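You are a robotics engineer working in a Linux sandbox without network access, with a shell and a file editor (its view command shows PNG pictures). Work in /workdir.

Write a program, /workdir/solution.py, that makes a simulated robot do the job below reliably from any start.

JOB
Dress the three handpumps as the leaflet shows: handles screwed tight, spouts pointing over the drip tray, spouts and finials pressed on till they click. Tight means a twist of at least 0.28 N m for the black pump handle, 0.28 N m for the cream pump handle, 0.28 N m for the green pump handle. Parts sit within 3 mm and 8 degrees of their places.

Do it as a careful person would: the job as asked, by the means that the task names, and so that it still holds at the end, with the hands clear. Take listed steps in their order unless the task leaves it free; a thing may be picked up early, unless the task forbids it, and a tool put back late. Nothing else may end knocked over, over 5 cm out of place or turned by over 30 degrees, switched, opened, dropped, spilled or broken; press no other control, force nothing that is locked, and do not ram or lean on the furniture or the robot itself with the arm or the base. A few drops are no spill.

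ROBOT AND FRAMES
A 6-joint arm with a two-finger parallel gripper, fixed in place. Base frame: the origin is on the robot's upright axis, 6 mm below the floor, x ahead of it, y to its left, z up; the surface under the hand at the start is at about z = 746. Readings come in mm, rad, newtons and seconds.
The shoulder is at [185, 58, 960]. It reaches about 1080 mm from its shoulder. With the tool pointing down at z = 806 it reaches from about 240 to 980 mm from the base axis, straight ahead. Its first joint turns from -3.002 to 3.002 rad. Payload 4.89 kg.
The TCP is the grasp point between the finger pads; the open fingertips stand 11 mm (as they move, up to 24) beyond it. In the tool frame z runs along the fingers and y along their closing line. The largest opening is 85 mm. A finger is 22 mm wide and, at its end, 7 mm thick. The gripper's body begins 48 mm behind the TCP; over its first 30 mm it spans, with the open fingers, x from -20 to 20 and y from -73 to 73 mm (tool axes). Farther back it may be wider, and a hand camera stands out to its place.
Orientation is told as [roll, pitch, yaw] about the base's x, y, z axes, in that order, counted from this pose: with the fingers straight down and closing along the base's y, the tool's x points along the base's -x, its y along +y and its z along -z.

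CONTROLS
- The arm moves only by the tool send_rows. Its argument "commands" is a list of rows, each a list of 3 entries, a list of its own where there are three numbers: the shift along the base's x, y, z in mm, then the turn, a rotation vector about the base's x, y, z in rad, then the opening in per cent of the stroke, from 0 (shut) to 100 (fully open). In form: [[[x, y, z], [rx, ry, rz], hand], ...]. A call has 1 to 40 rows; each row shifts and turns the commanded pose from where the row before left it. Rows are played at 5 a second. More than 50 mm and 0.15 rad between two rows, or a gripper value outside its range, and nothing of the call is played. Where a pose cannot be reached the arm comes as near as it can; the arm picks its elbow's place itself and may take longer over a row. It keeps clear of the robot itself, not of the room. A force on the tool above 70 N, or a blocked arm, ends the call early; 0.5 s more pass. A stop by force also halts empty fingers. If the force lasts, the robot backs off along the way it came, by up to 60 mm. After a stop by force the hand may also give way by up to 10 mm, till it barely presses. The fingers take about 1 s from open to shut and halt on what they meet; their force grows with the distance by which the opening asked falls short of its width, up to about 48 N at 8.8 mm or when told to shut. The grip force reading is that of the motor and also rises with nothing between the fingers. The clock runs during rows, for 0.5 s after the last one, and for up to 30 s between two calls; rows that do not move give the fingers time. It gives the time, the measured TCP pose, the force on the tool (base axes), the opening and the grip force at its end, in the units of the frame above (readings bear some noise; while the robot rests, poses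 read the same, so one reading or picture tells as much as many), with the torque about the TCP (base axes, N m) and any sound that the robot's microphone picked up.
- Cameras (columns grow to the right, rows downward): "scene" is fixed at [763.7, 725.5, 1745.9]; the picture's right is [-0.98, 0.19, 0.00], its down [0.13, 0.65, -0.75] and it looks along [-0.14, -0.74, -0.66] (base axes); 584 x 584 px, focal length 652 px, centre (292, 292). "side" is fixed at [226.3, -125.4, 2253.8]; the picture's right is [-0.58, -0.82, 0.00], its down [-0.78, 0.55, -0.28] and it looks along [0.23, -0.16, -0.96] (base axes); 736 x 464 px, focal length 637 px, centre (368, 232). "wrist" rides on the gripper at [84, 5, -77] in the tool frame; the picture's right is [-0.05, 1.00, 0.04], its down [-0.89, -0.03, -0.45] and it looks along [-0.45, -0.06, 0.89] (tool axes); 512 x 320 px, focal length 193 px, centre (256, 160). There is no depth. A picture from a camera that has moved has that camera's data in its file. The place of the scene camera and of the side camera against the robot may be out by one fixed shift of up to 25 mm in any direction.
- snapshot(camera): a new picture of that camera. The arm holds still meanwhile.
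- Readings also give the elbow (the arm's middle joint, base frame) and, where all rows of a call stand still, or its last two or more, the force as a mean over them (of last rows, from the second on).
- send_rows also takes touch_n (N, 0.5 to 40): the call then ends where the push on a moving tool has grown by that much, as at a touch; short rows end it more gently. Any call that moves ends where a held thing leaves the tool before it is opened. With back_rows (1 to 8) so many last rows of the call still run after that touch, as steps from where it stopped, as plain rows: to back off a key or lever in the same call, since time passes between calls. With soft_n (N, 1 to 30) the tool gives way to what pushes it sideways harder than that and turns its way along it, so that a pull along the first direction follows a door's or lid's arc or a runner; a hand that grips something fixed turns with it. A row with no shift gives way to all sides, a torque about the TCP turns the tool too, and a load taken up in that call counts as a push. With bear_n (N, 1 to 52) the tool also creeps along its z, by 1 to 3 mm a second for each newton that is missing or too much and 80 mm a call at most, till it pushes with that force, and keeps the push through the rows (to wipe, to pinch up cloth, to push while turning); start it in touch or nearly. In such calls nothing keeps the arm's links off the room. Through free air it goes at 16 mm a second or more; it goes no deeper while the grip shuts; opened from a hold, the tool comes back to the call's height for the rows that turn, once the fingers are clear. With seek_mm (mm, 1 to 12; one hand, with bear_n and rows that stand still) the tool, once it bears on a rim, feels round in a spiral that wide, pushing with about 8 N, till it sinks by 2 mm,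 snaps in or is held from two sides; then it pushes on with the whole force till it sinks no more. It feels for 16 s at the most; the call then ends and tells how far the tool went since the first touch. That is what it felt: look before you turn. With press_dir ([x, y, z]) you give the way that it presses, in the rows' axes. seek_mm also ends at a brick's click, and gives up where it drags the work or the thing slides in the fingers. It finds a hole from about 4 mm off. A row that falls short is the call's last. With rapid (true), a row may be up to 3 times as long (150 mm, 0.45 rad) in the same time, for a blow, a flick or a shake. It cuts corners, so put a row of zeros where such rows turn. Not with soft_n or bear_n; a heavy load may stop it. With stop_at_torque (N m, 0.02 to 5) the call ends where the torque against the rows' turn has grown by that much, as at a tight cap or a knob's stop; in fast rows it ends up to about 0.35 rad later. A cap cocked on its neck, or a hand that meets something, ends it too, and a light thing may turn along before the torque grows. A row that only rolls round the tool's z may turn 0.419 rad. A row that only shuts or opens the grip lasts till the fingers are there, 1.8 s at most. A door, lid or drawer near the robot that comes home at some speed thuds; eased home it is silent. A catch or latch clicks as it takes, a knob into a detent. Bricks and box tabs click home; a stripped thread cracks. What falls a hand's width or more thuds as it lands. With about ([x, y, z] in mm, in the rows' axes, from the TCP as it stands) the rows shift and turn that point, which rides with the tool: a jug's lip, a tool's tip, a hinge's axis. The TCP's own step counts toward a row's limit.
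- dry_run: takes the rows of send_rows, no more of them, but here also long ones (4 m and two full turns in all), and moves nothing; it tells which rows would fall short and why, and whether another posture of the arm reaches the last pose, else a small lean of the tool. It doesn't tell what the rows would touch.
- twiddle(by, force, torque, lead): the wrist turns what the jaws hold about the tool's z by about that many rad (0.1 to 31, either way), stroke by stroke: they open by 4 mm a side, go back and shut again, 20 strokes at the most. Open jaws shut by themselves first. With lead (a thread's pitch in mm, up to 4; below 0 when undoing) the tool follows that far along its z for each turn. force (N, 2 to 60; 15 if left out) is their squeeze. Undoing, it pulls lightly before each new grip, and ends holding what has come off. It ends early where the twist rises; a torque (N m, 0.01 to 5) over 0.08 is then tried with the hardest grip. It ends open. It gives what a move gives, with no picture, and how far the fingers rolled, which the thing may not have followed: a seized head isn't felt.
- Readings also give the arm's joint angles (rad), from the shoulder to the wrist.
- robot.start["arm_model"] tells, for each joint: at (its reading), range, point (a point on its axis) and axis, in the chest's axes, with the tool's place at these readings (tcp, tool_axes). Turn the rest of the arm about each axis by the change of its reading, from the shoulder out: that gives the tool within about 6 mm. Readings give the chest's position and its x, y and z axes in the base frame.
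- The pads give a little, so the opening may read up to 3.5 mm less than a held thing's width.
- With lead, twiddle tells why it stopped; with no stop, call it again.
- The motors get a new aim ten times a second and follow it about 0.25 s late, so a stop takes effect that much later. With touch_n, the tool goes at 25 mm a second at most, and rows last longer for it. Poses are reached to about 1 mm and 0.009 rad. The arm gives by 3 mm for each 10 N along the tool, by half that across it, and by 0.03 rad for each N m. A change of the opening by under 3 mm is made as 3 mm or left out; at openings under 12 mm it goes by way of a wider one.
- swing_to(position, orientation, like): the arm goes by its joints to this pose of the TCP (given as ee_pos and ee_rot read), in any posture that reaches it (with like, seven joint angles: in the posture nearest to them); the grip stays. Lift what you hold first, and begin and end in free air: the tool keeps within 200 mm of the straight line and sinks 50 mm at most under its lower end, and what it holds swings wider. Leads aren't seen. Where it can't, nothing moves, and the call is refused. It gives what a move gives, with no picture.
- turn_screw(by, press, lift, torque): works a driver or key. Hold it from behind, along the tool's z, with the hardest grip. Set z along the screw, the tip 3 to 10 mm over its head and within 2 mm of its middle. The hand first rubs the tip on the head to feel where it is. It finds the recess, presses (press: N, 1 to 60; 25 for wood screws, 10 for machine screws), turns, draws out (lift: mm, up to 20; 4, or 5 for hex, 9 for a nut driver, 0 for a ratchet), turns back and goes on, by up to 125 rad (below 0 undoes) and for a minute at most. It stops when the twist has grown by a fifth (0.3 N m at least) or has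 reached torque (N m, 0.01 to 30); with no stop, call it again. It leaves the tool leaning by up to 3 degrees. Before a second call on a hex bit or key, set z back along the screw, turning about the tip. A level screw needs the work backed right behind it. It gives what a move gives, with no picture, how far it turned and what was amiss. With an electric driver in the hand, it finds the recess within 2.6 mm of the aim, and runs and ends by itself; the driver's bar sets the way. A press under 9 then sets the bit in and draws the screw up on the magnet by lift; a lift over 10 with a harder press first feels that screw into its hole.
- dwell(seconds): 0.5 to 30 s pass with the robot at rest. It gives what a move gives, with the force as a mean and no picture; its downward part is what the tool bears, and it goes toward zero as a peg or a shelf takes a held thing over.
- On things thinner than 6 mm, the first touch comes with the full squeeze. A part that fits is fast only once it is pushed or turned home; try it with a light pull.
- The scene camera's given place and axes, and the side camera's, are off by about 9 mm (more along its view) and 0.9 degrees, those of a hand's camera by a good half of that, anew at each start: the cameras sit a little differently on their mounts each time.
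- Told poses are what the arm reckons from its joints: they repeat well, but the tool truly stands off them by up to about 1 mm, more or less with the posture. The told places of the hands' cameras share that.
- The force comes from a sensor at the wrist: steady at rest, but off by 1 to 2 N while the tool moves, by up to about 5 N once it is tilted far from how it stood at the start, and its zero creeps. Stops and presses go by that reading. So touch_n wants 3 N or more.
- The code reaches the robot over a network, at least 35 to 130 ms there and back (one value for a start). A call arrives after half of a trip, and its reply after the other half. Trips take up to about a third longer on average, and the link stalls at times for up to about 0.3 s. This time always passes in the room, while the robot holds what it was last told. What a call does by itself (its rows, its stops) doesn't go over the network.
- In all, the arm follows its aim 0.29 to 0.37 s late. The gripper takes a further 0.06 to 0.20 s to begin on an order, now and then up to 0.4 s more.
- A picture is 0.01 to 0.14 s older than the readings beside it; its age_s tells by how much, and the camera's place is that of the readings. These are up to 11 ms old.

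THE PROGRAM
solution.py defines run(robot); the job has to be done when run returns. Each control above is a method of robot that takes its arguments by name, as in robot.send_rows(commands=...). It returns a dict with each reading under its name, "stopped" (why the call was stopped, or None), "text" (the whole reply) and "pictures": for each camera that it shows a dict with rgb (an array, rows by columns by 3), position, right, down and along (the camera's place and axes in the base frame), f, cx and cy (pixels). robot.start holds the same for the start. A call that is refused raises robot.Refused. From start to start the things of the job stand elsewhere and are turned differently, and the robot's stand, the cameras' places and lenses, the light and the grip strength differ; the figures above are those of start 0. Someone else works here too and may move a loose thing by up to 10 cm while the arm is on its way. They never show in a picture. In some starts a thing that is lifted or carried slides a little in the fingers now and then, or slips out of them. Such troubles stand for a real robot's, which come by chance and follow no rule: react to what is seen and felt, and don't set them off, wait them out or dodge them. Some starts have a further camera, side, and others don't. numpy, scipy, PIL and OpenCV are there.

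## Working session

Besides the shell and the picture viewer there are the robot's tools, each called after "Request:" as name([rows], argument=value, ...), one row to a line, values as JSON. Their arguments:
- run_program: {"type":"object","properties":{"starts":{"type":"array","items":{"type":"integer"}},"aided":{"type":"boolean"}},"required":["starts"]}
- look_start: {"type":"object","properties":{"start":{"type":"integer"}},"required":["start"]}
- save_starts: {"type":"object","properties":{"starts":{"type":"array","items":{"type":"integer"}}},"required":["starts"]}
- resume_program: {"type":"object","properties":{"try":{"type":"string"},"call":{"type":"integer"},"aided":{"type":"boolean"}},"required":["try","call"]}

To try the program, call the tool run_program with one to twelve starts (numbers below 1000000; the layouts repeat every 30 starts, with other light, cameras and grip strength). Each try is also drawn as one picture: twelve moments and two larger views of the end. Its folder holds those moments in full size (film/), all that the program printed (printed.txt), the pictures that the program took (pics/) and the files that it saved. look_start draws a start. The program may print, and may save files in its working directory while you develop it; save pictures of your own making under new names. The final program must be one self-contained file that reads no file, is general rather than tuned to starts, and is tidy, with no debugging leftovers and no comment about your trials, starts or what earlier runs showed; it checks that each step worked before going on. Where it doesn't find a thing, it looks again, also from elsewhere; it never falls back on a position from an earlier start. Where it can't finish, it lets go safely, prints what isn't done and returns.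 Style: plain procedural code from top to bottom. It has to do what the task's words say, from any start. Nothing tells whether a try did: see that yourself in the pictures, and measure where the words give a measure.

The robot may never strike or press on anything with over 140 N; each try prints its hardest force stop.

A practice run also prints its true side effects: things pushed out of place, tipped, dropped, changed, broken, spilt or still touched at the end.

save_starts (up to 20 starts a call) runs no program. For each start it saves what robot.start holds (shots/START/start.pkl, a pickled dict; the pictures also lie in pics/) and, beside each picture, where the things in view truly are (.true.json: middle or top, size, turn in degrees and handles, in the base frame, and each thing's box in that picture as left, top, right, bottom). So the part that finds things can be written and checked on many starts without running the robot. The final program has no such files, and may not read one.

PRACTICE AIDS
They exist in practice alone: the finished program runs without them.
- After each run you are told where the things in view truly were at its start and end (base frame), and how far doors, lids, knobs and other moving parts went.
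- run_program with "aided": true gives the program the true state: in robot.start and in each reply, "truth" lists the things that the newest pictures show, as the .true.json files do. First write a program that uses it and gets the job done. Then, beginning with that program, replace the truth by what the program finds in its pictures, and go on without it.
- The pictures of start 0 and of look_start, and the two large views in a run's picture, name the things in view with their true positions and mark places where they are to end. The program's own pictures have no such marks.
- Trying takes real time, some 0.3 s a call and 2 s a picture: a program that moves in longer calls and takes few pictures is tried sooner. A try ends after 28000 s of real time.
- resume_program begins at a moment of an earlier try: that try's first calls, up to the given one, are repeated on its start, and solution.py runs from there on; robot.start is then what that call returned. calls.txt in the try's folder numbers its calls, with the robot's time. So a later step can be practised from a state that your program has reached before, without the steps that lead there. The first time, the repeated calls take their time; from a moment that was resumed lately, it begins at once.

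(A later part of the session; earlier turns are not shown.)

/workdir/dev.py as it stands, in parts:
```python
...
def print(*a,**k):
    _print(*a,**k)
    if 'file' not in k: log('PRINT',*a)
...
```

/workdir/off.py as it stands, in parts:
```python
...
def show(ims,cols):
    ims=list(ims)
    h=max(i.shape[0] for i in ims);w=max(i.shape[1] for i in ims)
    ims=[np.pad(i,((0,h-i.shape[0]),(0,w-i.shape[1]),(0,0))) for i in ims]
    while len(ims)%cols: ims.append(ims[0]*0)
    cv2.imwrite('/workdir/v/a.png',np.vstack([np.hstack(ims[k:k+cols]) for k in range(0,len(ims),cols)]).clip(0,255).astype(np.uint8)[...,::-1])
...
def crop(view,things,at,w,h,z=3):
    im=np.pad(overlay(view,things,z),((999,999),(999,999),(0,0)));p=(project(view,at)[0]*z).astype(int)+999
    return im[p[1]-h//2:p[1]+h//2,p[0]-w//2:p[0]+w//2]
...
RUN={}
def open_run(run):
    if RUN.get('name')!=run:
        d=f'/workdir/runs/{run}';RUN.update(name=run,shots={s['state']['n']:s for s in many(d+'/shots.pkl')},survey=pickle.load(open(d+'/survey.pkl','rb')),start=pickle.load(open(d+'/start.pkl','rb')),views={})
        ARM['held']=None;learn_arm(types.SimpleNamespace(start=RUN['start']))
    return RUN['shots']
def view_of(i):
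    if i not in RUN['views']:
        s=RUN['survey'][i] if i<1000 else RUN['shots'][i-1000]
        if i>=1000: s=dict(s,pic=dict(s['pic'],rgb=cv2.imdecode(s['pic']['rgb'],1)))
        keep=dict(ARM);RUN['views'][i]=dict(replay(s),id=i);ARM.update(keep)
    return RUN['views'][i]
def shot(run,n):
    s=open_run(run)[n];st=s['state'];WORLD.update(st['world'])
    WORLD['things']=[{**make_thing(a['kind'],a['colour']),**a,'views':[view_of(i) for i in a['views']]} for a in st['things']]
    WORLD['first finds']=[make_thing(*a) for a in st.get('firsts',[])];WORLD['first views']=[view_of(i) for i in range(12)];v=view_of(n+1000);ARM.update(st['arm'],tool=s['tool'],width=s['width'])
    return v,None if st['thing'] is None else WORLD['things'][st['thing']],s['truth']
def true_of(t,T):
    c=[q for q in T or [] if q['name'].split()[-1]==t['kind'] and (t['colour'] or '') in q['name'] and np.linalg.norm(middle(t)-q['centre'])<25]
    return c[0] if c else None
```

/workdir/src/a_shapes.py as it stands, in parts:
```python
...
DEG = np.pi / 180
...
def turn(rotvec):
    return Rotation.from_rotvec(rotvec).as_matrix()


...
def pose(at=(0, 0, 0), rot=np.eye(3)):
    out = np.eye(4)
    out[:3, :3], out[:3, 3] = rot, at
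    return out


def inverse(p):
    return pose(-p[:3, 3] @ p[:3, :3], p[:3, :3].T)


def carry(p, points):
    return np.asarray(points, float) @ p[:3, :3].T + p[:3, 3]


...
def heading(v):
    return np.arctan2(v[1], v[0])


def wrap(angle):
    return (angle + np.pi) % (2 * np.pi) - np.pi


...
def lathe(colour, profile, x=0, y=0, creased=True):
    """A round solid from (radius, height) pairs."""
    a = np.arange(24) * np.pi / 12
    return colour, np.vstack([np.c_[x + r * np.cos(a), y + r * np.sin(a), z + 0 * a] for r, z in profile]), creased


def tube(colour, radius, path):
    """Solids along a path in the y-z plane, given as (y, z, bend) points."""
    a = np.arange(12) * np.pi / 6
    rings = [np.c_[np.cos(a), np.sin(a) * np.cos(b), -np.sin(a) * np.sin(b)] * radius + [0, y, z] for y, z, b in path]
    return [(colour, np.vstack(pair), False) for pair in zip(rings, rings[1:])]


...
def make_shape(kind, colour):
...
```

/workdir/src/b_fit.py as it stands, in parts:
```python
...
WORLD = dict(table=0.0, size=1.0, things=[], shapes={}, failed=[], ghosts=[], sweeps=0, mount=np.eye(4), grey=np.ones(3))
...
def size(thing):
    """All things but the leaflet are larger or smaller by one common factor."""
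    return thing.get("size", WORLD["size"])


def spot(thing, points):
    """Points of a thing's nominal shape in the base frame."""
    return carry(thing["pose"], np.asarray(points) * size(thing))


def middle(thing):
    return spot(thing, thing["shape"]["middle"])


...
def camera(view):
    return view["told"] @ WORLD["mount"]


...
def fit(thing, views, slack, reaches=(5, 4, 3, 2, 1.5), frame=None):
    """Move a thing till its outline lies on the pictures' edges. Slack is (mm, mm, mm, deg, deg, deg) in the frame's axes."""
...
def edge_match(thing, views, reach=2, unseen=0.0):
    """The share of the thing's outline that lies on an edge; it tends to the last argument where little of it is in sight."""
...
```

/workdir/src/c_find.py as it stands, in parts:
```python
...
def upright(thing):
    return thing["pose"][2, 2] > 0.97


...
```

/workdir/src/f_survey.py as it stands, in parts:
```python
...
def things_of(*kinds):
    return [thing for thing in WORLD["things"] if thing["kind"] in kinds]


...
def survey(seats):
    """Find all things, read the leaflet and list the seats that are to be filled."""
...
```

```bash
cd /workdir && cat off.py sv.py; sed -n 140,244p src/b_fit.py
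```

```text
"""offline helpers"""
import pickle,types,time,glob,sys
exec(''.join(open(f).read() for f in sorted(glob.glob('/workdir/src/[a-w]_*.py'))))
np.set_printoptions(suppress=True,precision=2,linewidth=200)
def replay(shot):
    ARM['robot'].snapshot=lambda camera:dict(pictures=dict(wrist=shot['pic']))
    ARM.update(tool=shot['tool'],aim=shot['tool'],width=shot['width']);return snap()
def load(k,run=None):
    f=sorted(glob.glob(f'/workdir/runs/{run or "*"}_start{k}/survey.pkl'))[-1];S=pickle.load(open(f,'rb'))
    g=f.replace('survey','start');st=pickle.load(open(g if glob.glob(g) else f'/workdir/shots/{k}/start.pkl','rb'));ARM['held']=None;learn_arm(types.SimpleNamespace(start=st))
    WORLD.update(table=742.,size=1.,things=[],failed=[],ghosts=[],mount=np.eye(4))
    T={}
    for s in S:
        for t in s.get('truth') or []: T[tuple(t['centre'])]=t
    return [dict(replay(s),id=i) for i,s in enumerate(S)],list(T.values())
def overlay(view,things,z=1):
    im=cv2.resize(view['rgb'],None,fx=z,fy=z,interpolation=cv2.INTER_CUBIC).clip(0,255).astype(np.uint8)
    C=dict(ferrule=(0,255,255),finial=(255,0,255),collar=(0,0,255))
    for t in things:
        if t['pose'] is None: continue
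        i=outline(t,view,neighbours(t))
        if len(i):
            p=((project(view,spot(t,t['shape']['edges'][i,:3]))[0]+.5)*z).astype(int);im[p[:,1],p[:,0]]=C.get(t['kind'],(0,255,0))
    return im
def show(ims,cols):
    ims=list(ims)
    h=max(i.shape[0] for i in ims);w=max(i.shape[1] for i in ims)
    ims=[np.pad(i,((0,h-i.shape[0]),(0,w-i.shape[1]),(0,0))) for i in ims]
    while len(ims)%cols: ims.append(ims[0]*0)
    cv2.imwrite('/workdir/v/a.png',np.vstack([np.hstack(ims[k:k+cols]) for k in range(0,len(ims),cols)]).clip(0,255).astype(np.uint8)[...,::-1])
def store(k):
    pickle.dump(({a:b for a,b in WORLD.items() if a not in('things','shapes','seats','first views','first finds')},[dict({a:b for a,b in t.items() if a!='shape'},views=[v['id'] for v in t['views']]) for t in WORLD['things']]),open(f'/workdir/v/world{k}.pkl','wb'))
def restore(k,tag=''):
    V,T=load(k);w,th=pickle.load(open(f'/workdir/v/world{k}{tag}.pkl','rb'));WORLD.update(w)
    WORLD['things']=[{**make_thing(a['kind'],a['colour']),**a,'views':[V[i] for i in a['views'] if i<len(V)]} for a in th];return V,T
def crop(view,things,at,w,h,z=3):
    im=np.pad(overlay(view,things,z),((999,999),(999,999),(0,0)));p=(project(view,at)[0]*z).astype(int)+999
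    return im[p[1]-h//2:p[1]+h//2,p[0]-w//2:p[0]+w//2]
def many(f):
    f=open(f,'rb');out=[]
    try:
        while 1: out.append(pickle.load(f))
    except Exception: return out
RUN={}
def open_run(run):
    if RUN.get('name')!=run:
        d=f'/workdir/runs/{run}';RUN.update(name=run,shots={s['state']['n']:s for s in many(d+'/shots.pkl')},survey=pickle.load(open(d+'/survey.pkl','rb')),start=pickle.load(open(d+'/start.pkl','rb')),views={})
        ARM['held']=None;learn_arm(types.SimpleNamespace(start=RUN['start']))
    return RUN['shots']
def view_of(i):
    if i not in RUN['views']:
        s=RUN['survey'][i] if i<1000 else RUN['shots'][i-1000]
        if i>=1000: s=dict(s,pic=dict(s['pic'],rgb=cv2.imdecode(s['pic']['rgb'],1)))
        keep=dict(ARM);RUN['views'][i]=dict(replay(s),id=i);ARM.update(keep)
    return RUN['views'][i]
def shot(run,n):
    s=open_run(run)[n];st=s['state'];WORLD.update(st['world'])
    WORLD['things']=[{**make_thing(a['kind'],a['colour']),**a,'views':[view_of(i) for i in a['views']]} for a in st['things']]
    WORLD['first finds']=[make_thing(*a) for a in st.get('firsts',[])];WORLD['first views']=[view_of(i) for i in range(12)];v=view_of(n+1000);ARM.update(st['arm'],tool=s['tool'],width=s['width'])
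    return v,None if st['thing'] is None else WORLD['things'][st['thing']],s['truth']
def true_of(t,T):
    c=[q for q in T or [] if q['name'].split()[-1]==t['kind'] and (t['colour'] or '') in q['name'] and np.linalg.norm(middle(t)-q['centre'])<25]
    return c[0] if c else None
"""sv.py RUN zoom cols n.. : overlays of the shots nearest to these call numbers"""
from off import *
import os
os.system('rm -f v/a.png');ims=[]
for n in sys.argv[4:]:
    n=min(open_run(sys.argv[1]),key=lambda m:abs(m-int(n)-.1))
    v,t,T=shot(sys.argv[1],n);z=float(sys.argv[2]);ims.append(overlay(v,WORLD['things'],z));cv2.putText(ims[-1],str(n),(5,15),0,.5,(255,255,0))
show(ims,int(sys.argv[3]))
    pixels, depth = project(view, points)
    zoom = np.clip(view["f"] / depth, 1, 3)[:, None]
    along = project(view, spot(thing, edges[:, :3] + edges[:, 3:6]))[0] - pixels
    normal = unit(along)[:, ::-1] * [1, -1]
    steps = np.arange(-int(2 * reach) - 2, int(2 * reach) + 3) / 2
    gx, gy = (sample(image, pixels[:, None] + steps[:, None] * (normal * zoom)[:, None]) for image in view["slopes"])
    nx, ny = normal[:, 0, None, None].astype(np.float32), normal[:, 1, None, None].astype(np.float32)
    across = np.linalg.norm(gx * nx + gy * ny, axis=2)
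    clear = np.maximum(across - np.linalg.norm(gx * ny - gy * nx, axis=2), 0)
    peak = (across[:, 1:-1] >= across[:, :-2]) & (across[:, 1:-1] > across[:, 2:])
    merit = peak * np.sqrt(clear[:, 1:-1]) * np.exp(-(steps[1:-1] / reach) ** 2)
    rows, best = np.arange(len(index)), merit.argmax(1) + 1
    low, top, high = across[rows, best - 1], across[rows, best], across[rows, best + 1]
    offset = steps[best] + np.clip(0.25 * (high - low) / np.maximum(2 * top - low - high, 1e-6), -0.3, 0.3)
    clarity = clear[rows, best] ** 2 * peak[rows, best - 1]
    slant = -(normal * (pixels - view["centre"])).sum(1)
    slope = (np.c_[normal * view["f"], slant] / depth[:, None] / zoom) @ camera(view)[:3, :3].T
    return points, slope, offset, clarity / (clarity + 0.04 ** 2), np.minimum(np.linalg.norm(along / zoom ** 2, axis=1), 3)


def robust_step(jacobian, offset, weight, scale, sigma, so_far):
    """A least-squares step that discounts outliers and stays within about sigma of where the fit began."""
    step = np.zeros(len(sigma))
    for _ in range(4):
        w = weight / (1 + ((offset - jacobian @ step) / scale) ** 2)
        step = np.linalg.solve(jacobian.T @ (jacobian * w[:, None]) + np.diag(sigma ** -2),
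                               jacobian.T @ (w * offset) - so_far / sigma ** 2)
    return step


def fit(thing, views, slack, reaches=(5, 4, 3, 2, 1.5), frame=None):
    """Move a thing till its outline lies on the pictures' edges. Slack is (mm, mm, mm, deg, deg, deg) in the frame's axes."""
    frame = pose(middle(thing)) if frame is None else frame
    axes, centre, begin = frame[:3, :3], frame[:3, 3], thing["pose"]
    sigma, moved = np.maximum(slack, 1e-3) * [1, 1, 1, DEG, DEG, DEG], np.zeros(6)
    for n, reach in enumerate(reaches):
        if n % 3 == 0:
            shown = [(view, outline(thing, view, neighbours(thing))) for view in views]
        found = [edge_offsets(thing, view, index, reach) for view, index in shown if len(index) > 4]
        if not found:
            return
        points, slope, offset, clarity, length = (np.concatenate(a) for a in zip(*found))
        jacobian = np.c_[slope @ axes, np.cross(points - centre - axes @ moved[:3], slope) @ axes]
        moved += robust_step(jacobian, offset, clarity * length / reach, reach / 3, sigma, moved)
        thing["pose"] = shifted(turned(begin, axes @ moved[3:], centre), axes @ moved[:3])


def calibrate(things, views, reaches):
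    """Fit the camera's seat on the hand, the table's height, the common size and the places of standing things together."""
    sigma = np.array([4, 4, 4, 0.008, 0.008, 0.008, 10, 0.05] + [10, 10, 0.1] * len(things))
    for reach in reaches:
        rows = []
        for (k, thing), view in itertools.product(enumerate(things), views):
            index, eye = outline(thing, view, neighbours(thing)), camera(view)
            if len(index) > 4:
                points, slope, offset, clarity, length = edge_offsets(thing, view, index, reach)
                arm, own = points - thing["pose"][:3, 3], np.zeros((len(index), 3 * len(things)))
                own[:, 3 * k:3 * k + 3] = np.c_[slope[:, :2], np.cross(arm, slope)[:, 2]]
                rows.append(np.c_[offset, clarity * length / reach, -slope @ eye[:3, :3], np.cross(slope, points - eye[:3, 3]) @ eye[:3, :3],
                                  slope[:, 2], (slope * arm).sum(1), own])
        rows = np.vstack(rows)
        so_far = np.r_[WORLD["mount"][:3, 3], turn_between(pose(), WORLD["mount"]), np.zeros(len(sigma) - 6)]
        step = robust_step(rows[:, 2:], rows[:, 0], rows[:, 1] / 50, reach / 3, sigma, so_far)
        WORLD.update(mount=WORLD["mount"] @ pose(step[:3], turn(step[3:6])), table=WORLD["table"] + step[6], size=WORLD["size"] * (1 + step[7]))
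        for thing, (dx, dy, spin) in zip(things, step[8:].reshape(-1, 3)):
            thing["pose"] = shifted(turned(thing["pose"], Z * spin, thing["pose"][:3, 3]), [dx, dy, step[6]])


def thinned(rows, count):
    """An even choice of at most so many rows."""
    return rows[np.unique((np.arange(count) * 0.618034 % 1 * len(rows)).astype(int))] if len(rows) > count else rows


def edge_match(thing, views, reach=2, unseen=0.0):
    """The share of the thing's outline that lies on an edge; it tends to the last argument where little of it is in sight."""
    good = total = 0.0
    for view in views:
        index = outline(thing, view, neighbours(thing))
        if len(index) > 4:
            _, _, offset, clarity, length = edge_offsets(thing, view, index, reach)
            good += (length * clarity * np.exp(-(offset / (0.6 * reach)) ** 2)).sum()
            total += length.sum()
    return (good + 25 * unseen) / (total + 25)


def paint_match(thing, views, unseen=0.0):
    """The share of the thing's surface that has the right colour."""
    shape, good, total = thing["shape"], 0.0, 0
    chosen = thinned(np.arange(len(shape["skin"])), 200)
    for view in views:
        index = chosen[in_sight(view, spot(thing, shape["skin"][chosen]), [thing] + neighbours(thing))]
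        for paint in set(shape["paint"][index]):
            points = spot(thing, shape["inner"][index[shape["paint"][index] == paint]])
            good += likeness(sample(view["rgb"], project(view, points)[0][None]), paint).sum()
        total += len(index)
    return (good + 5 * unseen) / (total + 5)


def match(thing, views, reach=2):
    return edge_match(thing, views, reach) * np.sqrt(paint_match(thing, views))


def support(thing, views):
    """How well pictures bear out a place that the thing is believed to have. What they do not show does not speak against it."""
    return edge_match(thing, views, 3, 0.6) * (0.6 + 0.4 * paint_match(thing, views, 0.6))
```

```bash
cd /workdir && cat > t15.py <<'EOF'
from off import *
import os
R=[]
for d in sorted(glob.glob('runs/02[4-9]_start*')):
    run=d.split('/')[1]
    if not os.path.exists(d+'/shots.pkl') or not os.path.exists(d+'/survey.pkl'): continue
    for n,s in open_run(run).items():
        st=s['state']
        if st['tag'] in('inhand','stayed') and st['thing'] is not None and st['things'][st['thing']]['kind']=='spout':
            v,t,T=shot(run,n);q=true_of(t,T)
            if not q or not upright(t): continue
            e=lambda:wrap(q['yaw']*DEG-heading(t['pose'][:3,0]))/DEG
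            p0=t['pose'];row=[e()]
            for sl in ((.01,.01,.01,0,0,5),(1,1,1,0,0,5),(1,1,1,.5,.5,5),(2,2,2,2,2,5)):
                t['pose']=p0;fit(t,[v],sl,(4,3,3,2,2,1.5),pose(spot(t,t.get('pinched',(0,0,38))),p0[:3,:3]));row.append(e())
            print(run,n,st['tag'],np.array(row),t.get('pinched'));R.append(row+[st['tag']=='stayed'])
R=np.array(R)
for k in (0,1): print(np.sqrt((R[R[:,-1]==k]**2).mean(0)),np.abs(R[R[:,-1]==k]).max(0))
EOF
export OMP_NUM_THREADS=1 OPENBLAS_NUM_THREADS=1; python3 t15.py; python3 sv.py 029_start82 1.5 2 149 162 174 225
```

```text
024_start30 115 inhand [-0.2  -0.59 -0.44 -0.45 -0.45] (0, 0, 38)
024_start30 118 inhand [ 0.34  0.32  0.24  0.24 -0.42] (0, 0, 38)
024_start30 131 stayed [1.01 0.29 0.6  0.65 0.64] (0, 0, 38)
024_start40 92 inhand [-0.97 -0.42 -1.19 -1.17 -1.22] (0, 0, 38)
024_start40 95 inhand [-0.45 -2.26 -1.29 -1.28 -0.8 ] (0, 0, 38)
024_start40 110 stayed [-0.72  0.58  0.04  0.02 -0.03] (0, 0, 38)
024_start41 93 inhand [-1.31 -1.65 -1.52 -1.38 -1.45] (0, 0, 38)
024_start41 95 inhand [-1.31 -1.73 -1.83 -1.54 -1.59] (0, 0, 38)
024_start41 109 stayed [-1.42 -3.63 -3.39 -3.75 -3.25] (0, 0, 38)
024_start42 155 inhand [1.79 1.7  2.46 2.08 2.48] (0, 0, 38)
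024_start42 157 inhand [1.79 1.95 2.22 1.84 1.9 ] (0, 0, 38)
024_start42 169 stayed [2.88 2.98 4.51 4.57 4.45] (0, 0, 38)
024_start45 118 inhand [1.9  2.62 2.68 2.38 2.65] (0, 0, 38)
024_start45 120 inhand [1.9  2.57 2.78 2.22 1.79] (0, 0, 38)
024_start45 132 stayed [1.86 3.11 4.42 4.34 4.33] (0, 0, 38)
024_start52 133 inhand [-1.93 -3.02 -2.71 -2.59 -2.52] (0, 0, 38)
024_start52 135 inhand [-1.89 -0.45 -0.94 -0.75 -1.19] (0, 0, 38)
024_start52 139 inhand [-1.44 -0.12 -0.34 -0.05 -0.71] (0, 0, 38)
024_start52 151 stayed [-1.78 -4.14 -4.1  -4.12 -4.16] (0, 0, 38)
024_start53 95 inhand [-0.14 -2.54 -1.64 -1.67 -1.34] (0, 0, 38)
024_start53 97 inhand [-0.14 -0.01  0.31  0.33  0.81] (0, 0, 38)
024_start53 112 stayed [0.08 0.9  0.33 0.37 0.47] (0, 0, 38)
028_start61 240 inhand [-0.24  1.94  0.9   1.24  0.94] (0, 0, 120)
028_start61 242 inhand [-0.24  2.17  1.51  1.42  0.77] (0, 0, 120)
028_start61 252 stayed [-0.29  2.6   3.06  3.01  3.12] (0, 0, 120)
028_start66 255 inhand [ 0.51 -2.5  -2.15 -2.29 -2.79] (0, 0, 90)
028_start66 257 inhand [ 0.51  0.37  0.06 -0.14  1.2 ] (0, 0, 90)
028_start66 261 inhand [-0.07  0.02 -0.97 -1.2   0.14] (0, 0, 90)
028_start66 276 stayed [-0.23 -3.73 -4.2  -4.23 -4.58] (0, 0, 90)
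028_start78 223 inhand [ 3.34 -5.56  3.91  4.56  3.78] (0, 0, 88)
028_start78 225 inhand [ 3.5   4.15 -3.54 -3.17 -1.19] (0, 0, 88)
028_start78 237 stayed [ 3.3  -9.35 -8.06 -8.08 -5.5 ] (0, 0, 88)
028_start80 197 inhand [0.41 0.62 0.74 0.63 0.6 ] (0, 0, 90)
028_start80 199 inhand [0.41 0.46 0.5  0.5  0.6 ] (0, 0, 90)
028_start80 211 stayed [ 0.21 -1.5  -1.08 -1.12 -0.95] (0, 0, 90)
029_start30 96 inhand [1.13 0.11 0.91 0.93 1.04] (0, 0, 38)
029_start30 99 inhand [ 0.84 -0.31 -0.11 -0.09  0.55] (0, 0, 38)
029_start30 111 stayed [ 0.01  0.07 -0.14 -0.19 -0.21] (0, 0, 38)
029_start39 161 inhand [ 0.72 -1.01  0.01 -0.02  0.07] (0, 0, 38)
029_start39 163 inhand [0.72 1.81 1.56 1.57 1.49] (0, 0, 38)
029_start39 176 stayed [0.56 0.74 0.82 0.62 0.61] (0, 0, 38)
029_start49 194 inhand [-1.02 -3.67 -3.07 -2.88 -1.97] (0, 0, 38)
029_start49 196 inhand [-1.07 -3.52 -3.21 -2.99 -2.27] (0, 0, 38)
029_start49 206 stayed [-0.24 -3.53 -4.37 -4.32 -4.13] (0, 0, 38)
029_start53 121 inhand [-0.12 -1.16 -0.72 -0.71 -0.54] (0, 0, 38)
029_start53 125 inhand [ 0.01 -0.08 -0.11 -0.11  0.27] (0, 0, 38)
029_start53 141 stayed [0.08 0.84 0.59 0.66 0.69] (0, 0, 38)
029_start70 95 inhand [-1.12  1.55 -0.86 -0.89 -1.04] (0, 0, 38)
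029_start70 97 inhand [-1.61 -3.49 -2.66 -2.65 -1.92] (0, 0, 38)
029_start70 107 stayed [-1.74 -0.25 -0.35 -0.29 -0.24] (0, 0, 38)
029_start71 175 inhand [2.12 3.96 3.57 3.29 3.  ] (0, 0, 38)
029_start71 178 inhand [2.71 3.77 2.94 2.84 2.89] (0, 0, 38)
029_start71 188 stayed [2.63 5.17 4.59 4.51 4.11] (0, 0, 38)
029_start72 113 inhand [1.45 3.35 3.16 2.82 2.41] (0, 0, 38)
029_start72 115 inhand [2.08 0.04 0.88 0.41 0.6 ] (0, 0, 38)
029_start72 117 inhand [2.15 0.13 0.48 0.31 0.8 ] (0, 0, 38)
029_start72 130 stayed [1.88 3.72 3.3  3.31 3.44] (0, 0, 38)
029_start82 160 inhand [-2.5  -2.94 -2.79 -2.75 -2.66] (0, 0, 38)
029_start82 162 inhand [-2.58 -3.04 -3.25 -2.99 -2.65] (0, 0, 38)
029_start82 174 stayed [-4.76 -2.29 -3.53 -3.72 -3.55] (0, 0, 38)
[1.54 2.3  2.01 1.91 1.72 0.  ] [3.5  5.56 3.91 4.56 3.78 0.  ]
[1.86 3.4  3.45 3.48 3.15 1.  ] [4.76 9.35 8.06 8.08 5.5  1.  ]
```

View /workdir/v/a.png

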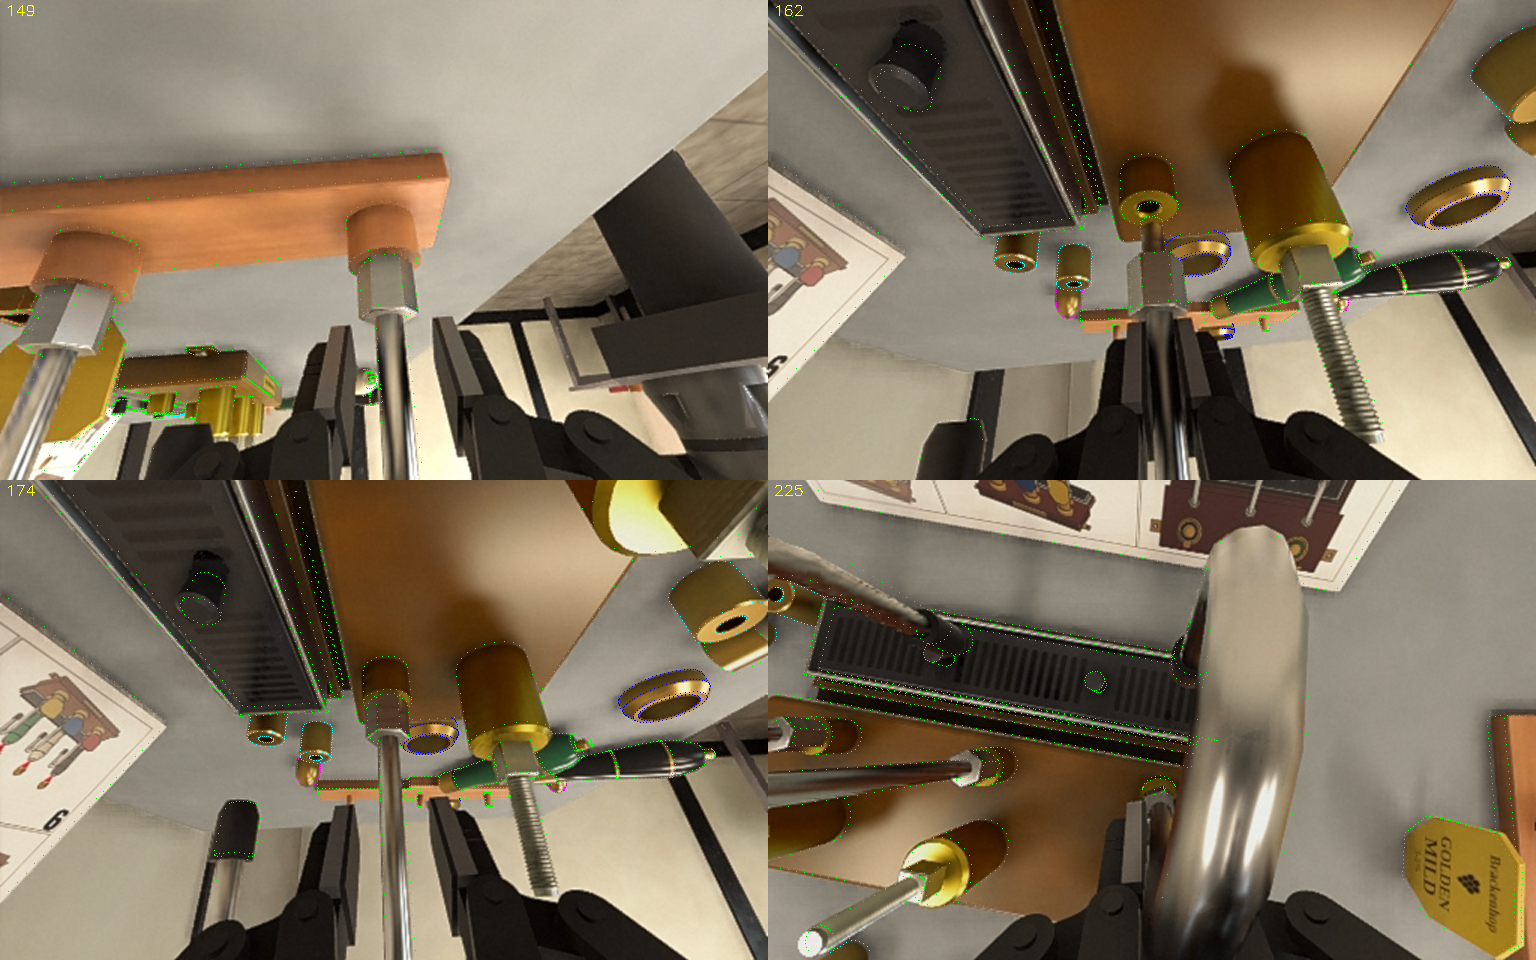

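```bash
cd /workdir && grep -n "spout" src/a_shapes.py src/c_find.py | cut -c1-220; grep -n "def settle" -A22 src/c_find.py; grep -n 'kind == "spout"' -A8 src/a_shapes.py; cat > t16.py <<'EOF'
from off import *
import os
R=[]
for d in sorted(glob.glob('runs/02[4-9]_start*')):
    run=d.split('/')[1]
    if not os.path.exists(d+'/shots.pkl') or not os.path.exists(d+'/survey.pkl'): continue
    S=open_run(run);ns=list(S)
    v,t,T=shot(run,ns[0]);T0=[q for s in RUN['survey'] for q in s['truth'] or []]
    row=[]
    for t in things_of('spout'):
        q=t['pose'] is not None and true_of(t,T0)
        if q: row=[wrap(q['yaw']*DEG-heading(t['pose'][:3,0]))/DEG]
    v,t,T=shot(run,ns[-1]);V=[view_of(n+1000) for n in ns[-3:]];T=[q for n in ns[-3:] for q in S[n]['truth'] or []];oth=[]
    for t in things_of('spout'):
        if not t.get('mounted'): continue
        q=true_of(t,T);p0=t['pose'];r=[]
        for vs in ([V[0]],[V[1]],[V[2]],V):
            t['pose']=p0;fit(t,vs,(.5,.5,.5,0,0,8),(4,3,3,2,2,1.5),p0);r.append(wrap(heading(t['pose'][:3,0])-heading(p0[:3,0]))/DEG)
        if q: row+=[wrap(q['yaw']*DEG-heading(p0[:3,0]))/DEG]+r
        else: oth.append(r[-1])
    print(run,np.array(row),np.array(oth))
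EOF
export OMP_NUM_THREADS=1 OPENBLAS_NUM_THREADS=1; python3 t16.py
```

```text
src/a_shapes.py:111:    if kind == "spout rack":
src/a_shapes.py:124:    if kind == "spout":
src/c_find.py:138:def standing_spout(spout, foot, views):
src/c_find.py:139:    """How a spout is turned that stands in a hole at this place, as (merit, pose)."""
src/c_find.py:141:    guesses = [dict(spout, pose=pose(foot, turn(Z * spin))) for spin in np.arange(0, 360, 6) * DEG]
src/c_find.py:152:def spout_holes(plinth, rack):
src/c_find.py:156:def find_spouts(spouts, rack, views):
src/c_find.py:157:    """The spouts stand in the rack's cups: see which way round the rack stands, and how each spout is turned."""
src/c_find.py:162:        found = [standing_spout(spouts[0], foot, views) for foot in cups(rack)]
src/c_find.py:165:    for spout, (merit, at) in zip(spouts, found):
src/c_find.py:166:        spout.update(pose=at if merit > 0.35 else None, score=merit)
src/c_find.py:191:             collar=[(0, 0, 0), (90, 0, 0), (180, 0, 0)], clip=[(0, 0, 0), (90, 0, 0), (-129, 0, 0)], spout=[(0, 90, 0), (0, -90, 0)])
180:def settle(thing, views, reaches=(4, 3, 2, 2, 1.5)):
181-    """Fit a thing at rest: one that stands on the table can only slide and turn."""
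182-    spin = 0 if thing["kind"] in ROUND else 5
183-    standing = abs(thing["pose"][2, 2]) > 0.9999 and abs(spot(thing, thing["shape"]["corners"])[:, 2].min() - WORLD["table"]) < 0.5
184-    fit(thing, views, (5, 5, 0, 0, 0, spin) if standing else (5, 5, 5, 4, 4, spin), reaches, pose(middle(thing), thing["pose"][:3, :3]))
185-    sunk = WORLD["table"] - 1.5 - spot(thing, thing["shape"]["corners"])[:, 2].min()
186-    thing.update(pose=shifted(thing["pose"], Z * max(sunk, 0)), views=views)
187-
188-
189-# The tilts in which things can rest; the first one is the usual one.
190-TILTS = dict(handle=[(87, 0, 0), (0, 0, 0)], ferrule=[(0, 0, 0), (90, 0, 0)], finial=[(0, 0, 0), (93, 0, 0)],
191-             collar=[(0, 0, 0), (90, 0, 0), (180, 0, 0)], clip=[(0, 0, 0), (90, 0, 0), (-129, 0, 0)], spout=[(0, 90, 0), (0, -90, 0)])
192-ROUND = ("collar", "ferrule", "finial", "handle")
193-
194-
195-def rests_of(thing, disorder):
196-    """How a thing may rest, on the table or on other things: as usual (0), also on other faces (1), or aslant (2)."""
197-    tilts = TILTS.get(thing["kind"], [(0, 0, 0)])
198-    if disorder == 0:
199-        return [resting(thing, tilts[0], lift) for lift in ((0, 12) if thing["kind"] == "handle" else (0,))]
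200-    if disorder == 2:
201-        counts = {a: 1 if thing["kind"] in ROUND else round(14 * np.sin(a * DEG)) for a in range(20, 170 if thing["kind"] in TILTS else 30, 20)}
202-        tilts = [a * turn(Z * 2 * np.pi * k / count) @ X for a, count in counts.items() for k in range(count)]
124:    if kind == "spout":
125-        arch = [(32 - 32 * np.cos(b), 131 + 32 * np.sin(b), b) for b in np.linspace(0, np.pi, 11)]
126-        nut = np.array([(10 * np.sin(a), 10 * np.cos(a), z) for a in np.arange(6) * np.pi / 3 for z in (18, 36)])
127-        return (tube("steel", 5, [(0, 36, 0)] + arch + [(64, 85, np.pi)])
128-                + [lathe("steel", [(4.5, 0), (4.5, 18)]), ("steel", nut, True), lathe("black", [(5.5, 65), (7.5, 69), (7.5, 85)], 0, 64)])
129-    if kind == "collar":
130-        return [lathe("brass", [(27, 0), (27, 9)]), lathe("brass", [(27, 9), (22.5, 16)]), lathe("hole", [(18.7, 15.9), (18.7, 16.1)])]
131-    if kind == "ferrule":
132-        return [lathe("brass", [(12.8, 0), (12.8, 27.7)]), lathe("hole", [(5.4, 27.8), (5.4, 28)]), lathe("hole", [(5.4, -0.3), (5.4, -0.1)])]
024_start30 [ 0.64  1.01 -2.68  1.28  4.69  0.59] [ 0.44 -2.2 ]
024_start40 [ 0.11 -0.72 -3.27 -0.96  3.36 -1.19] [2.03 0.23]
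024_start41 [ 0.24 -1.42 -3.86 -0.45  3.36 -0.76] [ 0.31 -0.48]
024_start42 [0.5  2.88 2.99 3.33 7.93 3.61] [-1.06  1.75]
024_start45 [-1.2   1.86 -1.35  2.35  5.    2.19] [-1.5   0.38]
024_start52 [-0.65 -1.78  2.23 -1.22  4.19 -1.74] [-0.95 -0.19]
024_start53 [ 1.15  0.08 -3.72  1.2   8.12 -0.2 ] [ 0.48 -0.13]
028_start61 [ 0.91 -0.29 -3.53 -1.17  4.46 -0.44] [-0.82  2.49]
028_start66 [ 0.65 -0.23 -4.87 -0.68  3.1   0.27] [2.24 0.32]
028_start78 [ 0.35  3.3  -3.07  2.91  4.8   2.91] [-1.35  0.57]
028_start80 [0.88 0.21 0.11 0.   5.63 0.08] [-1.96  1.45]
029_start30 [-0.9   0.01 -3.2   1.13  3.85  0.57] [ 0.42 -1.3 ]
029_start39 [-0.61  0.56 -3.33  0.89  5.79  0.97] [ 4.8  -0.37]
029_start49 [ 0.5  -0.24 -1.08 -0.04  3.51 -0.04] [2.34 1.18]
029_start53 [ 1.14  0.08 -3.66  0.43  8.07 -1.29] [ 1.75 -0.36]
029_start70 [ 0.04 -1.74 -2.52 -0.97  5.37 -1.47] [-4.78 -0.88]
029_start71 [1.1  2.63 0.61 2.64 7.84 2.02] [-2.   -1.23]
029_start72 [0.43 1.88 0.71 2.29 4.71 2.09] [-3.24 -1.19]
029_start82 [-1.61 -4.76  0.23 -3.4  -4.21 -4.63] [ 0.91 -0.38]
```

```bash
cd /workdir && cat > t17.py <<'EOF'
from off import *
ims=[]
for run in ('029_start30','029_start49','029_start53'):
    S=open_run(run);ns=list(S);v,t,T=shot(run,ns[-1]);V=[view_of(n+1000) for n in ns[-3:]];T=[q for n in ns[-3:] for q in S[n]['truth'] or []]
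    for v in V:
        t=min(things_of('spout'),key=lambda t:np.linalg.norm(middle(t)-camera(v)[:3,3]))
        ims.append(crop(v,[t],spot(t,(0,40,110)),500,380,5))
show(ims,3)
EOF
python3 t17.py
```

```text
(no output)
```

View /workdir/v/a.png

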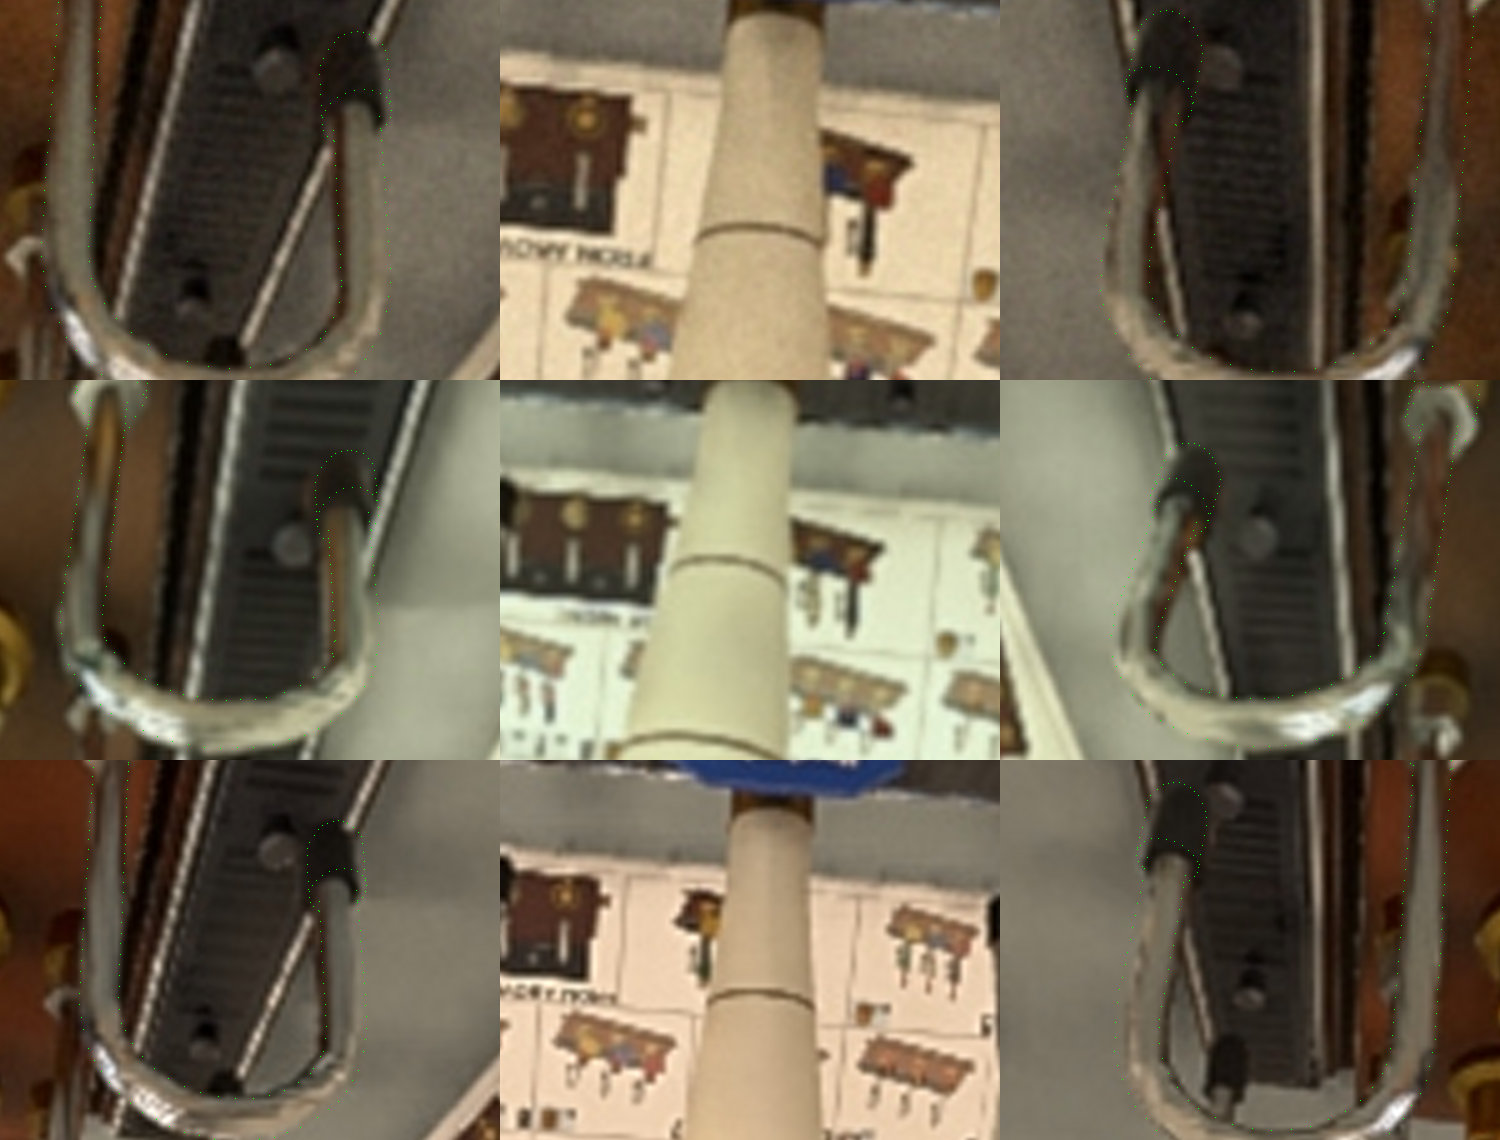

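```bash
cd /workdir && sed -n 69,183p src/a_shapes.py
```

```text
def heading(v):
    return np.arctan2(v[1], v[0])


def wrap(angle):
    return (angle + np.pi) % (2 * np.pi) - np.pi


# ---------------------------------------------------------------- shapes

def box(colour, xs, ys, zs):
    return colour, np.array(list(itertools.product(xs, ys, zs)), float), True


def lathe(colour, profile, x=0, y=0, creased=True):
    """A round solid from (radius, height) pairs."""
    a = np.arange(24) * np.pi / 12
    return colour, np.vstack([np.c_[x + r * np.cos(a), y + r * np.sin(a), z + 0 * a] for r, z in profile]), creased


def tube(colour, radius, path):
    """Solids along a path in the y-z plane, given as (y, z, bend) points."""
    a = np.arange(12) * np.pi / 6
    rings = [np.c_[np.cos(a), np.sin(a) * np.cos(b), -np.sin(a) * np.sin(b)] * radius + [0, y, z] for y, z, b in path]
    return [(colour, np.vstack(pair), False) for pair in zip(rings, rings[1:])]


def walls(colour, x, y, thick, zs, y0=0):
    return ([box(colour, (-x, x), (y0 + k * y, y0 + k * (y - thick)), zs) for k in (-1, 1)]
            + [box(colour, (k * x, k * (x - thick)), (y0 - y, y0 + y), zs) for k in (-1, 1)])


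def solids_of(kind, colour):
    """The solids of a thing at its nominal size, standing on z = 0."""
    if kind == "plinth":
        out = [box("varnish", (-167.7, 167.7), (-38.3, 75.3), (0.7, 27)), box("varnish", (-156, 156), (85, 156.5), (0, 4))]
        out += walls("varnish", 156.7, 36, 5.5, (0, 14), 120.8)
        for x in PUMPS:
            out += [lathe("brass", [(17.8, 28), (17.9, 71.5), (16, 73.3)], x), box("steel", (x - 6.5, x + 6.5), (-6.5, 6.5), (72.5, 89)),
                    lathe("steel", [(4.9, 89), (4.9, 133)], x), lathe("brass", [(11.8, 28), (12, 48)], x, 55),
                    lathe("hole", [(5, 47.9), (5, 48.1)], x, 55)]
        return out + [box("brass", (k * 167, k * 191), (-11.7, 11.7), (0, 3)) for k in (-1, 1)]
    if kind == "spout rack":
        return [box("wood", (-136.5, 187.5), (-25, 25), (0, 12))] + [lathe("wood", [(13, 12), (13, 32)], x) for x in PUMPS]
    if kind == "peg board":
        return ([box("wood", (-135, 135), (-25, 25), (0, 12)), box("wood", (-20, 20), (-35.5, 35.5), (0, 12))]
                + [lathe("wood", [(4.2, 12), (4, 30)], x) for x in PEGS])
    if kind == "leaflet":
        sheet = [(x, y + d, z) for x in (-233.5, 233.5) for y, z in ((0, 0), (166, 289)) for d in (0, 2)]
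        stand = [(x, y, z) for x in (-228, 228) for y, z in ((3, 0), (166, 0), (166, 284))]
        return [("paper", np.array(sheet, float), True), ("paper", np.array(stand, float), False)]
    if kind == "tray":
        return [box("steel", (-149, 149), (-28, 28), (0, 2))] + walls("steel", 150, 29, 2, (0, 21.7))
    if kind == "grid":
        return [box("black", (-144, 144), (-24, 24), (0, 15))] + [lathe("black", [(5.5, 15), (6.5, 29.5)], x) for x in (-55, 55)]
    if kind == "spout":
        arch = [(32 - 32 * np.cos(b), 131 + 32 * np.sin(b), b) for b in np.linspace(0, np.pi, 11)]
        nut = np.array([(10 * np.sin(a), 10 * np.cos(a), z) for a in np.arange(6) * np.pi / 3 for z in (18, 36)])
        return (tube("steel", 5, [(0, 36, 0)] + arch + [(64, 85, np.pi)])
                + [lathe("steel", [(4.5, 0), (4.5, 18)]), ("steel", nut, True), lathe("black", [(5.5, 65), (7.5, 69), (7.5, 85)], 0, 64)])
    if kind == "collar":
        return [lathe("brass", [(27, 0), (27, 9)]), lathe("brass", [(27, 9), (22.5, 16)]), lathe("hole", [(18.7, 15.9), (18.7, 16.1)])]
    if kind == "ferrule":
        return [lathe("brass", [(12.8, 0), (12.8, 27.7)]), lathe("hole", [(5.4, 27.8), (5.4, 28)]), lathe("hole", [(5.4, -0.3), (5.4, -0.1)])]
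    if kind == "finial":
        return [lathe("brass", [(12.3, 0), (12.3, 12), (11.6, 17), (9.5, 22.5), (6, 27), (2, 29)])]
    if kind == "clip":
        edge = [(16, 0), (33, 20), (33, 62), (20, 74)]
        plate = np.array([(k * x, y, z) for x, z in edge for k in (-1, 1) for y in (-37.3, -33.7)], float)
        return [(colour, plate, True), box("brass", (-12.7, 12.7), (-12.7, 12.7), (0, 16)),
                box("hole", (-7.2, 7.2), (-7.2, 7.2), (15.9, 16.1)), box("brass", (-8, 8), (-34, -12.7), (0, 3.5))]
    return [lathe("brass", [(12.8, 0), (12.8, 22)]), lathe(colour, [(12, 22), (12.6, 50)], creased=False),
            lathe(colour, [(12.6, 50), (15.2, 78)], creased=False), lathe("brass", [(15.5, 78), (15.7, 80)]),
            lathe(colour, [(15.4, 80), (17.9, 106), (19, 126), (17, 139), (11.5, 153.5)]), lathe("brass", [(19.2, 124), (19.2, 126)]),
            lathe("brass", [(4.3, 153.5), (4.3, 164.5)]), lathe("hole", [(5.3, -0.1), (5.3, 0.1)])]


def edge_samples(corners, hull, creased, step):
    """Rows of (point, direction, the normals of both faces, is a crease) along a solid's edges."""
    face, k = np.nonzero(hull.neighbors > np.arange(len(hull.neighbors))[:, None])
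    n1, n2 = hull.equations[face, :3], hull.equations[hull.neighbors[face, k], :3]
    a, b = corners[hull.simplices[face, (k + 1) % 3]], corners[hull.simplices[face, (k + 2) % 3]]
    flat, length = (n1 * n2).sum(1), np.linalg.norm(b - a, axis=1)
    count = np.maximum(1, np.round(length / step)).astype(int) * ((flat < 0.9999) & (length > 0.6) & (creased | (flat > 0.7)))
    i = np.repeat(np.arange(len(count)), count)
    t = (np.arange(len(i)) - (np.cumsum(count) - count)[i] + 0.5) / count[i]
    return np.c_[a[i] + (b - a)[i] * t[:, None], (b - a)[i] / count[i, None], n1[i], n2[i], flat[i] < 0.7]


def skin_samples(corners, hull, step):
    """Points on a solid's surface, about a step apart."""
    points = []
    for a, b, c in corners[hull.simplices]:
        n = int(max(np.linalg.norm(b - a), np.linalg.norm(c - a), np.linalg.norm(c - b)) / step * 1.5) + 1
        u, v = np.nonzero(np.add.outer(np.arange(n + 1), np.arange(n + 1)) <= n)
        points.append(a + np.outer(u / n, b - a) + np.outer(v / n, c - a))
    points = np.vstack([corners] + points)
    return points[np.unique(np.floor(points / step).astype(int) @ [1, 1000, 1000000], return_index=True)[1]]


def make_shape(kind, colour):
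    solids = solids_of(kind, colour)
    hulls = [ConvexHull(corners) for _, corners, _ in solids]
    corners = np.vstack([s[1] for s in solids])
    centre = (corners.min(0) + corners.max(0)) / 2
    radius = np.linalg.norm(corners - centre, axis=1).max()
    planes = [np.unique(h.equations.round(5), axis=0) for h in hulls]
    edges = [edge_samples(s[1], h, s[2], 2 + radius / 60) for s, h in zip(solids, hulls)]
    skin = [skin_samples(s[1], h, 2.5 + radius / 80) for s, h in zip(solids, hulls)]
    for i, k in itertools.combinations(range(len(solids)), 2):
        skin[i] = skin[i][(skin[i] @ planes[k][:, :3].T + planes[k][:, 3]).max(1) > 0.15]
    return dict(corners=corners, middle=centre, radius=radius, edges=np.vstack(edges), skin=np.vstack(skin),
                paint=np.repeat([s[0] for s in solids], [len(points) for points in skin]),
                inner=np.vstack([points + 2 * unit(s[1].mean(0) - points) for s, points in zip(solids, skin)]),
                planes=np.vstack(planes).astype(np.float32), first=np.cumsum([0] + [len(p) for p in planes[:-1]]))
```

```bash
cd /workdir && cat > t18.py <<'EOF'
from off import *
import os
P=dict(R=32,H=131,r=5,n0=65,n1=85,nr=7.5,nut=10,z0=18,z1=36,ang=0)
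_so=solids_of
def solids_of(kind,colour):
    if kind!='spout': return _so(kind,colour)
    R,H=P['R'],P['H']
    arch=[(R-R*np.cos(b),H+R*np.sin(b),b) for b in np.linspace(0,np.pi,11)]
    nut=np.array([(P['nut']*np.sin(a),P['nut']*np.cos(a),z) for a in np.arange(6)*np.pi/3+P['ang']*DEG for z in (P['z0'],P['z1'])])
    return tube('steel',P['r'],[(0,P['z1'],0)]+arch+[(2*R,P['n1'],np.pi)])+[lathe('steel',[(4.5,0),(4.5,P['z0'])]),('steel',nut,True),lathe('black',[(5.5,P['n0']),(P['nr'],P['n0']+4),(P['nr'],P['n1'])],0,2*R)]
import off;off.solids_of=solids_of
C=[]
for d in sorted(glob.glob('runs/02[49]_start*')):
    run=d.split('/')[1]
    S=open_run(run);ns=list(S);v,t,T=shot(run,ns[-1]);V=[view_of(n+1000) for n in ns[-3:]];T=[q for n in ns[-3:] for q in S[n]['truth'] or []]
    for t in things_of('spout'):
        q=t.get('mounted') and true_of(t,T)
        if q:
            k=[i for i,x in enumerate(WORLD['things']) if x is t][0]
            V+=[view_of(n+1000) for n in ns if S[n]['state']['tag']=='stayed' and S[n]['state']['thing']==k][-1:]
            t['pose']=pose(t['pose'][:3,3],turn(Z*q['yaw']*DEG));C.append((dict(WORLD),t,V))
            print(run,np.array(q['size'])/size(t),carry(inverse(t['pose']),np.array(q['centre']))/size(t))
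def score():
    sh=make_shape('spout',None);tot=0
    for w,t,V in C:
        WORLD.update(w);t['shape']=sh;tot+=edge_match(t,V[:3],2)
        WORLD['things']=[x for x in w['things'] if x['kind'] in('plinth','spout')];tot+=edge_match(t,V[3:],2)
    return tot/len(C)/2
best=score();print(best)
for step in (1,1,.5,.5,.25):
    for k in P:
        for s in (step,-step):
            s*= 4 if k=='ang' else .5 if k in('r','nr','nut','R') else 1
            while 1:
                P[k]+=s;x=score()
                if x>best: best=x
                else: P[k]-=s;break
    print(round(best,3),P)
EOF
export OMP_NUM_THREADS=1 OPENBLAS_NUM_THREADS=1; time python3 t18.py
```

```text
024_start30 [ 17.85  80.83 167.96] [ 1.15 30.95 85.57]
024_start40 [ 17.85  79.81 168.02] [ 0.93 29.86 84.94]
024_start41 [ 17.87  79.94 167.4 ] [ 0.17 29.73 84.88]
024_start42 [ 18.58  80.17 167.18] [ 0.2  30.11 85.68]
024_start45 [ 18.14  80.21 168.06] [ 0.82 30.68 83.95]Traceback (most recent call last):
  File "/workdir/t18.py", line 15, in <module>
    S=open_run(run);ns=list(S);v,t,T=shot(run,ns[-1]);V=[view_of(n+1000) for n in ns[-3:]];T=[q for n in ns[-3:] for q in S[n]['truth'] or []]
  File "/workdir/off.py", line 47, in open_run
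    d=f'/workdir/runs/{run}';RUN.update(name=run,shots={s['state']['n']:s for s in many(d+'/shots.pkl')},survey=pickle.load(open(d+'/survey.pkl','rb')),start=pickle.load(open(d+'/start.pkl','rb')),views={})
                                                                                   ~~~~^^^^^^^^^^^^^^^^
  File "/workdir/off.py", line 40, in many
    f=open(f,'rb');out=[]
FileNotFoundError: [Errno 2] No such file or directory: '/workdir/runs/024_start49/shots.pkl'

real	0m1.711s
user	0m1.154s
sys	0m0.470s
```

```bash
cd /workdir && sed -i "s|^    run=d.split('/')\[1\]$|    run=d.split('/')[1]\n    if not os.path.exists(d+'/shots.pkl'): continue|" t18.py; export OMP_NUM_THREADS=1 OPENBLAS_NUM_THREADS=1; time python3 t18.py | tail -12
```

```text
029_start49 [ 18.01  80.55 167.73] [-0.23 29.96 85.99]
029_start53 [ 18.12  79.93 167.32] [-0.32 28.67 84.95]
029_start70 [ 17.87  79.89 168.2 ] [-0.26 30.86 85.23]
029_start71 [ 17.9   80.09 167.71] [-0.13 30.06 85.79]
029_start72 [ 18.62  80.38 167.61] [-0.1  29.54 86.47]
029_start82 [ 17.91  80.1  167.75] [-0.74 29.76 85.16]
0.47492426806731297
0.544 {'R': 31.5, 'H': 131, 'r': 4.5, 'n0': 66, 'n1': 87, 'nr': 7.5, 'nut': 10.5, 'z0': 17, 'z1': 37, 'ang': 0}
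0.553 {'R': 31.0, 'H': 132, 'r': 4.5, 'n0': 66, 'n1': 88, 'nr': 7.5, 'nut': 10.5, 'z0': 17, 'z1': 37, 'ang': 0}
0.56 {'R': 31.25, 'H': 132.0, 'r': 4.75, 'n0': 66.0, 'n1': 87.5, 'nr': 7.25, 'nut': 10.5, 'z0': 17.0, 'z1': 36.5, 'ang': 0.0}
0.56 {'R': 31.0, 'H': 132.0, 'r': 4.75, 'n0': 66.0, 'n1': 87.5, 'nr': 7.25, 'nut': 10.5, 'z0': 17.0, 'z1': 36.5, 'ang': 0.0}
0.563 {'R': 31.125, 'H': 132.0, 'r': 4.625, 'n0': 65.75, 'n1': 87.5, 'nr': 7.25, 'nut': 10.5, 'z0': 17.0, 'z1': 36.5, 'ang': 0.0}
real	0m24.657s
user	0m22.795s
sys	0m1.791s
```

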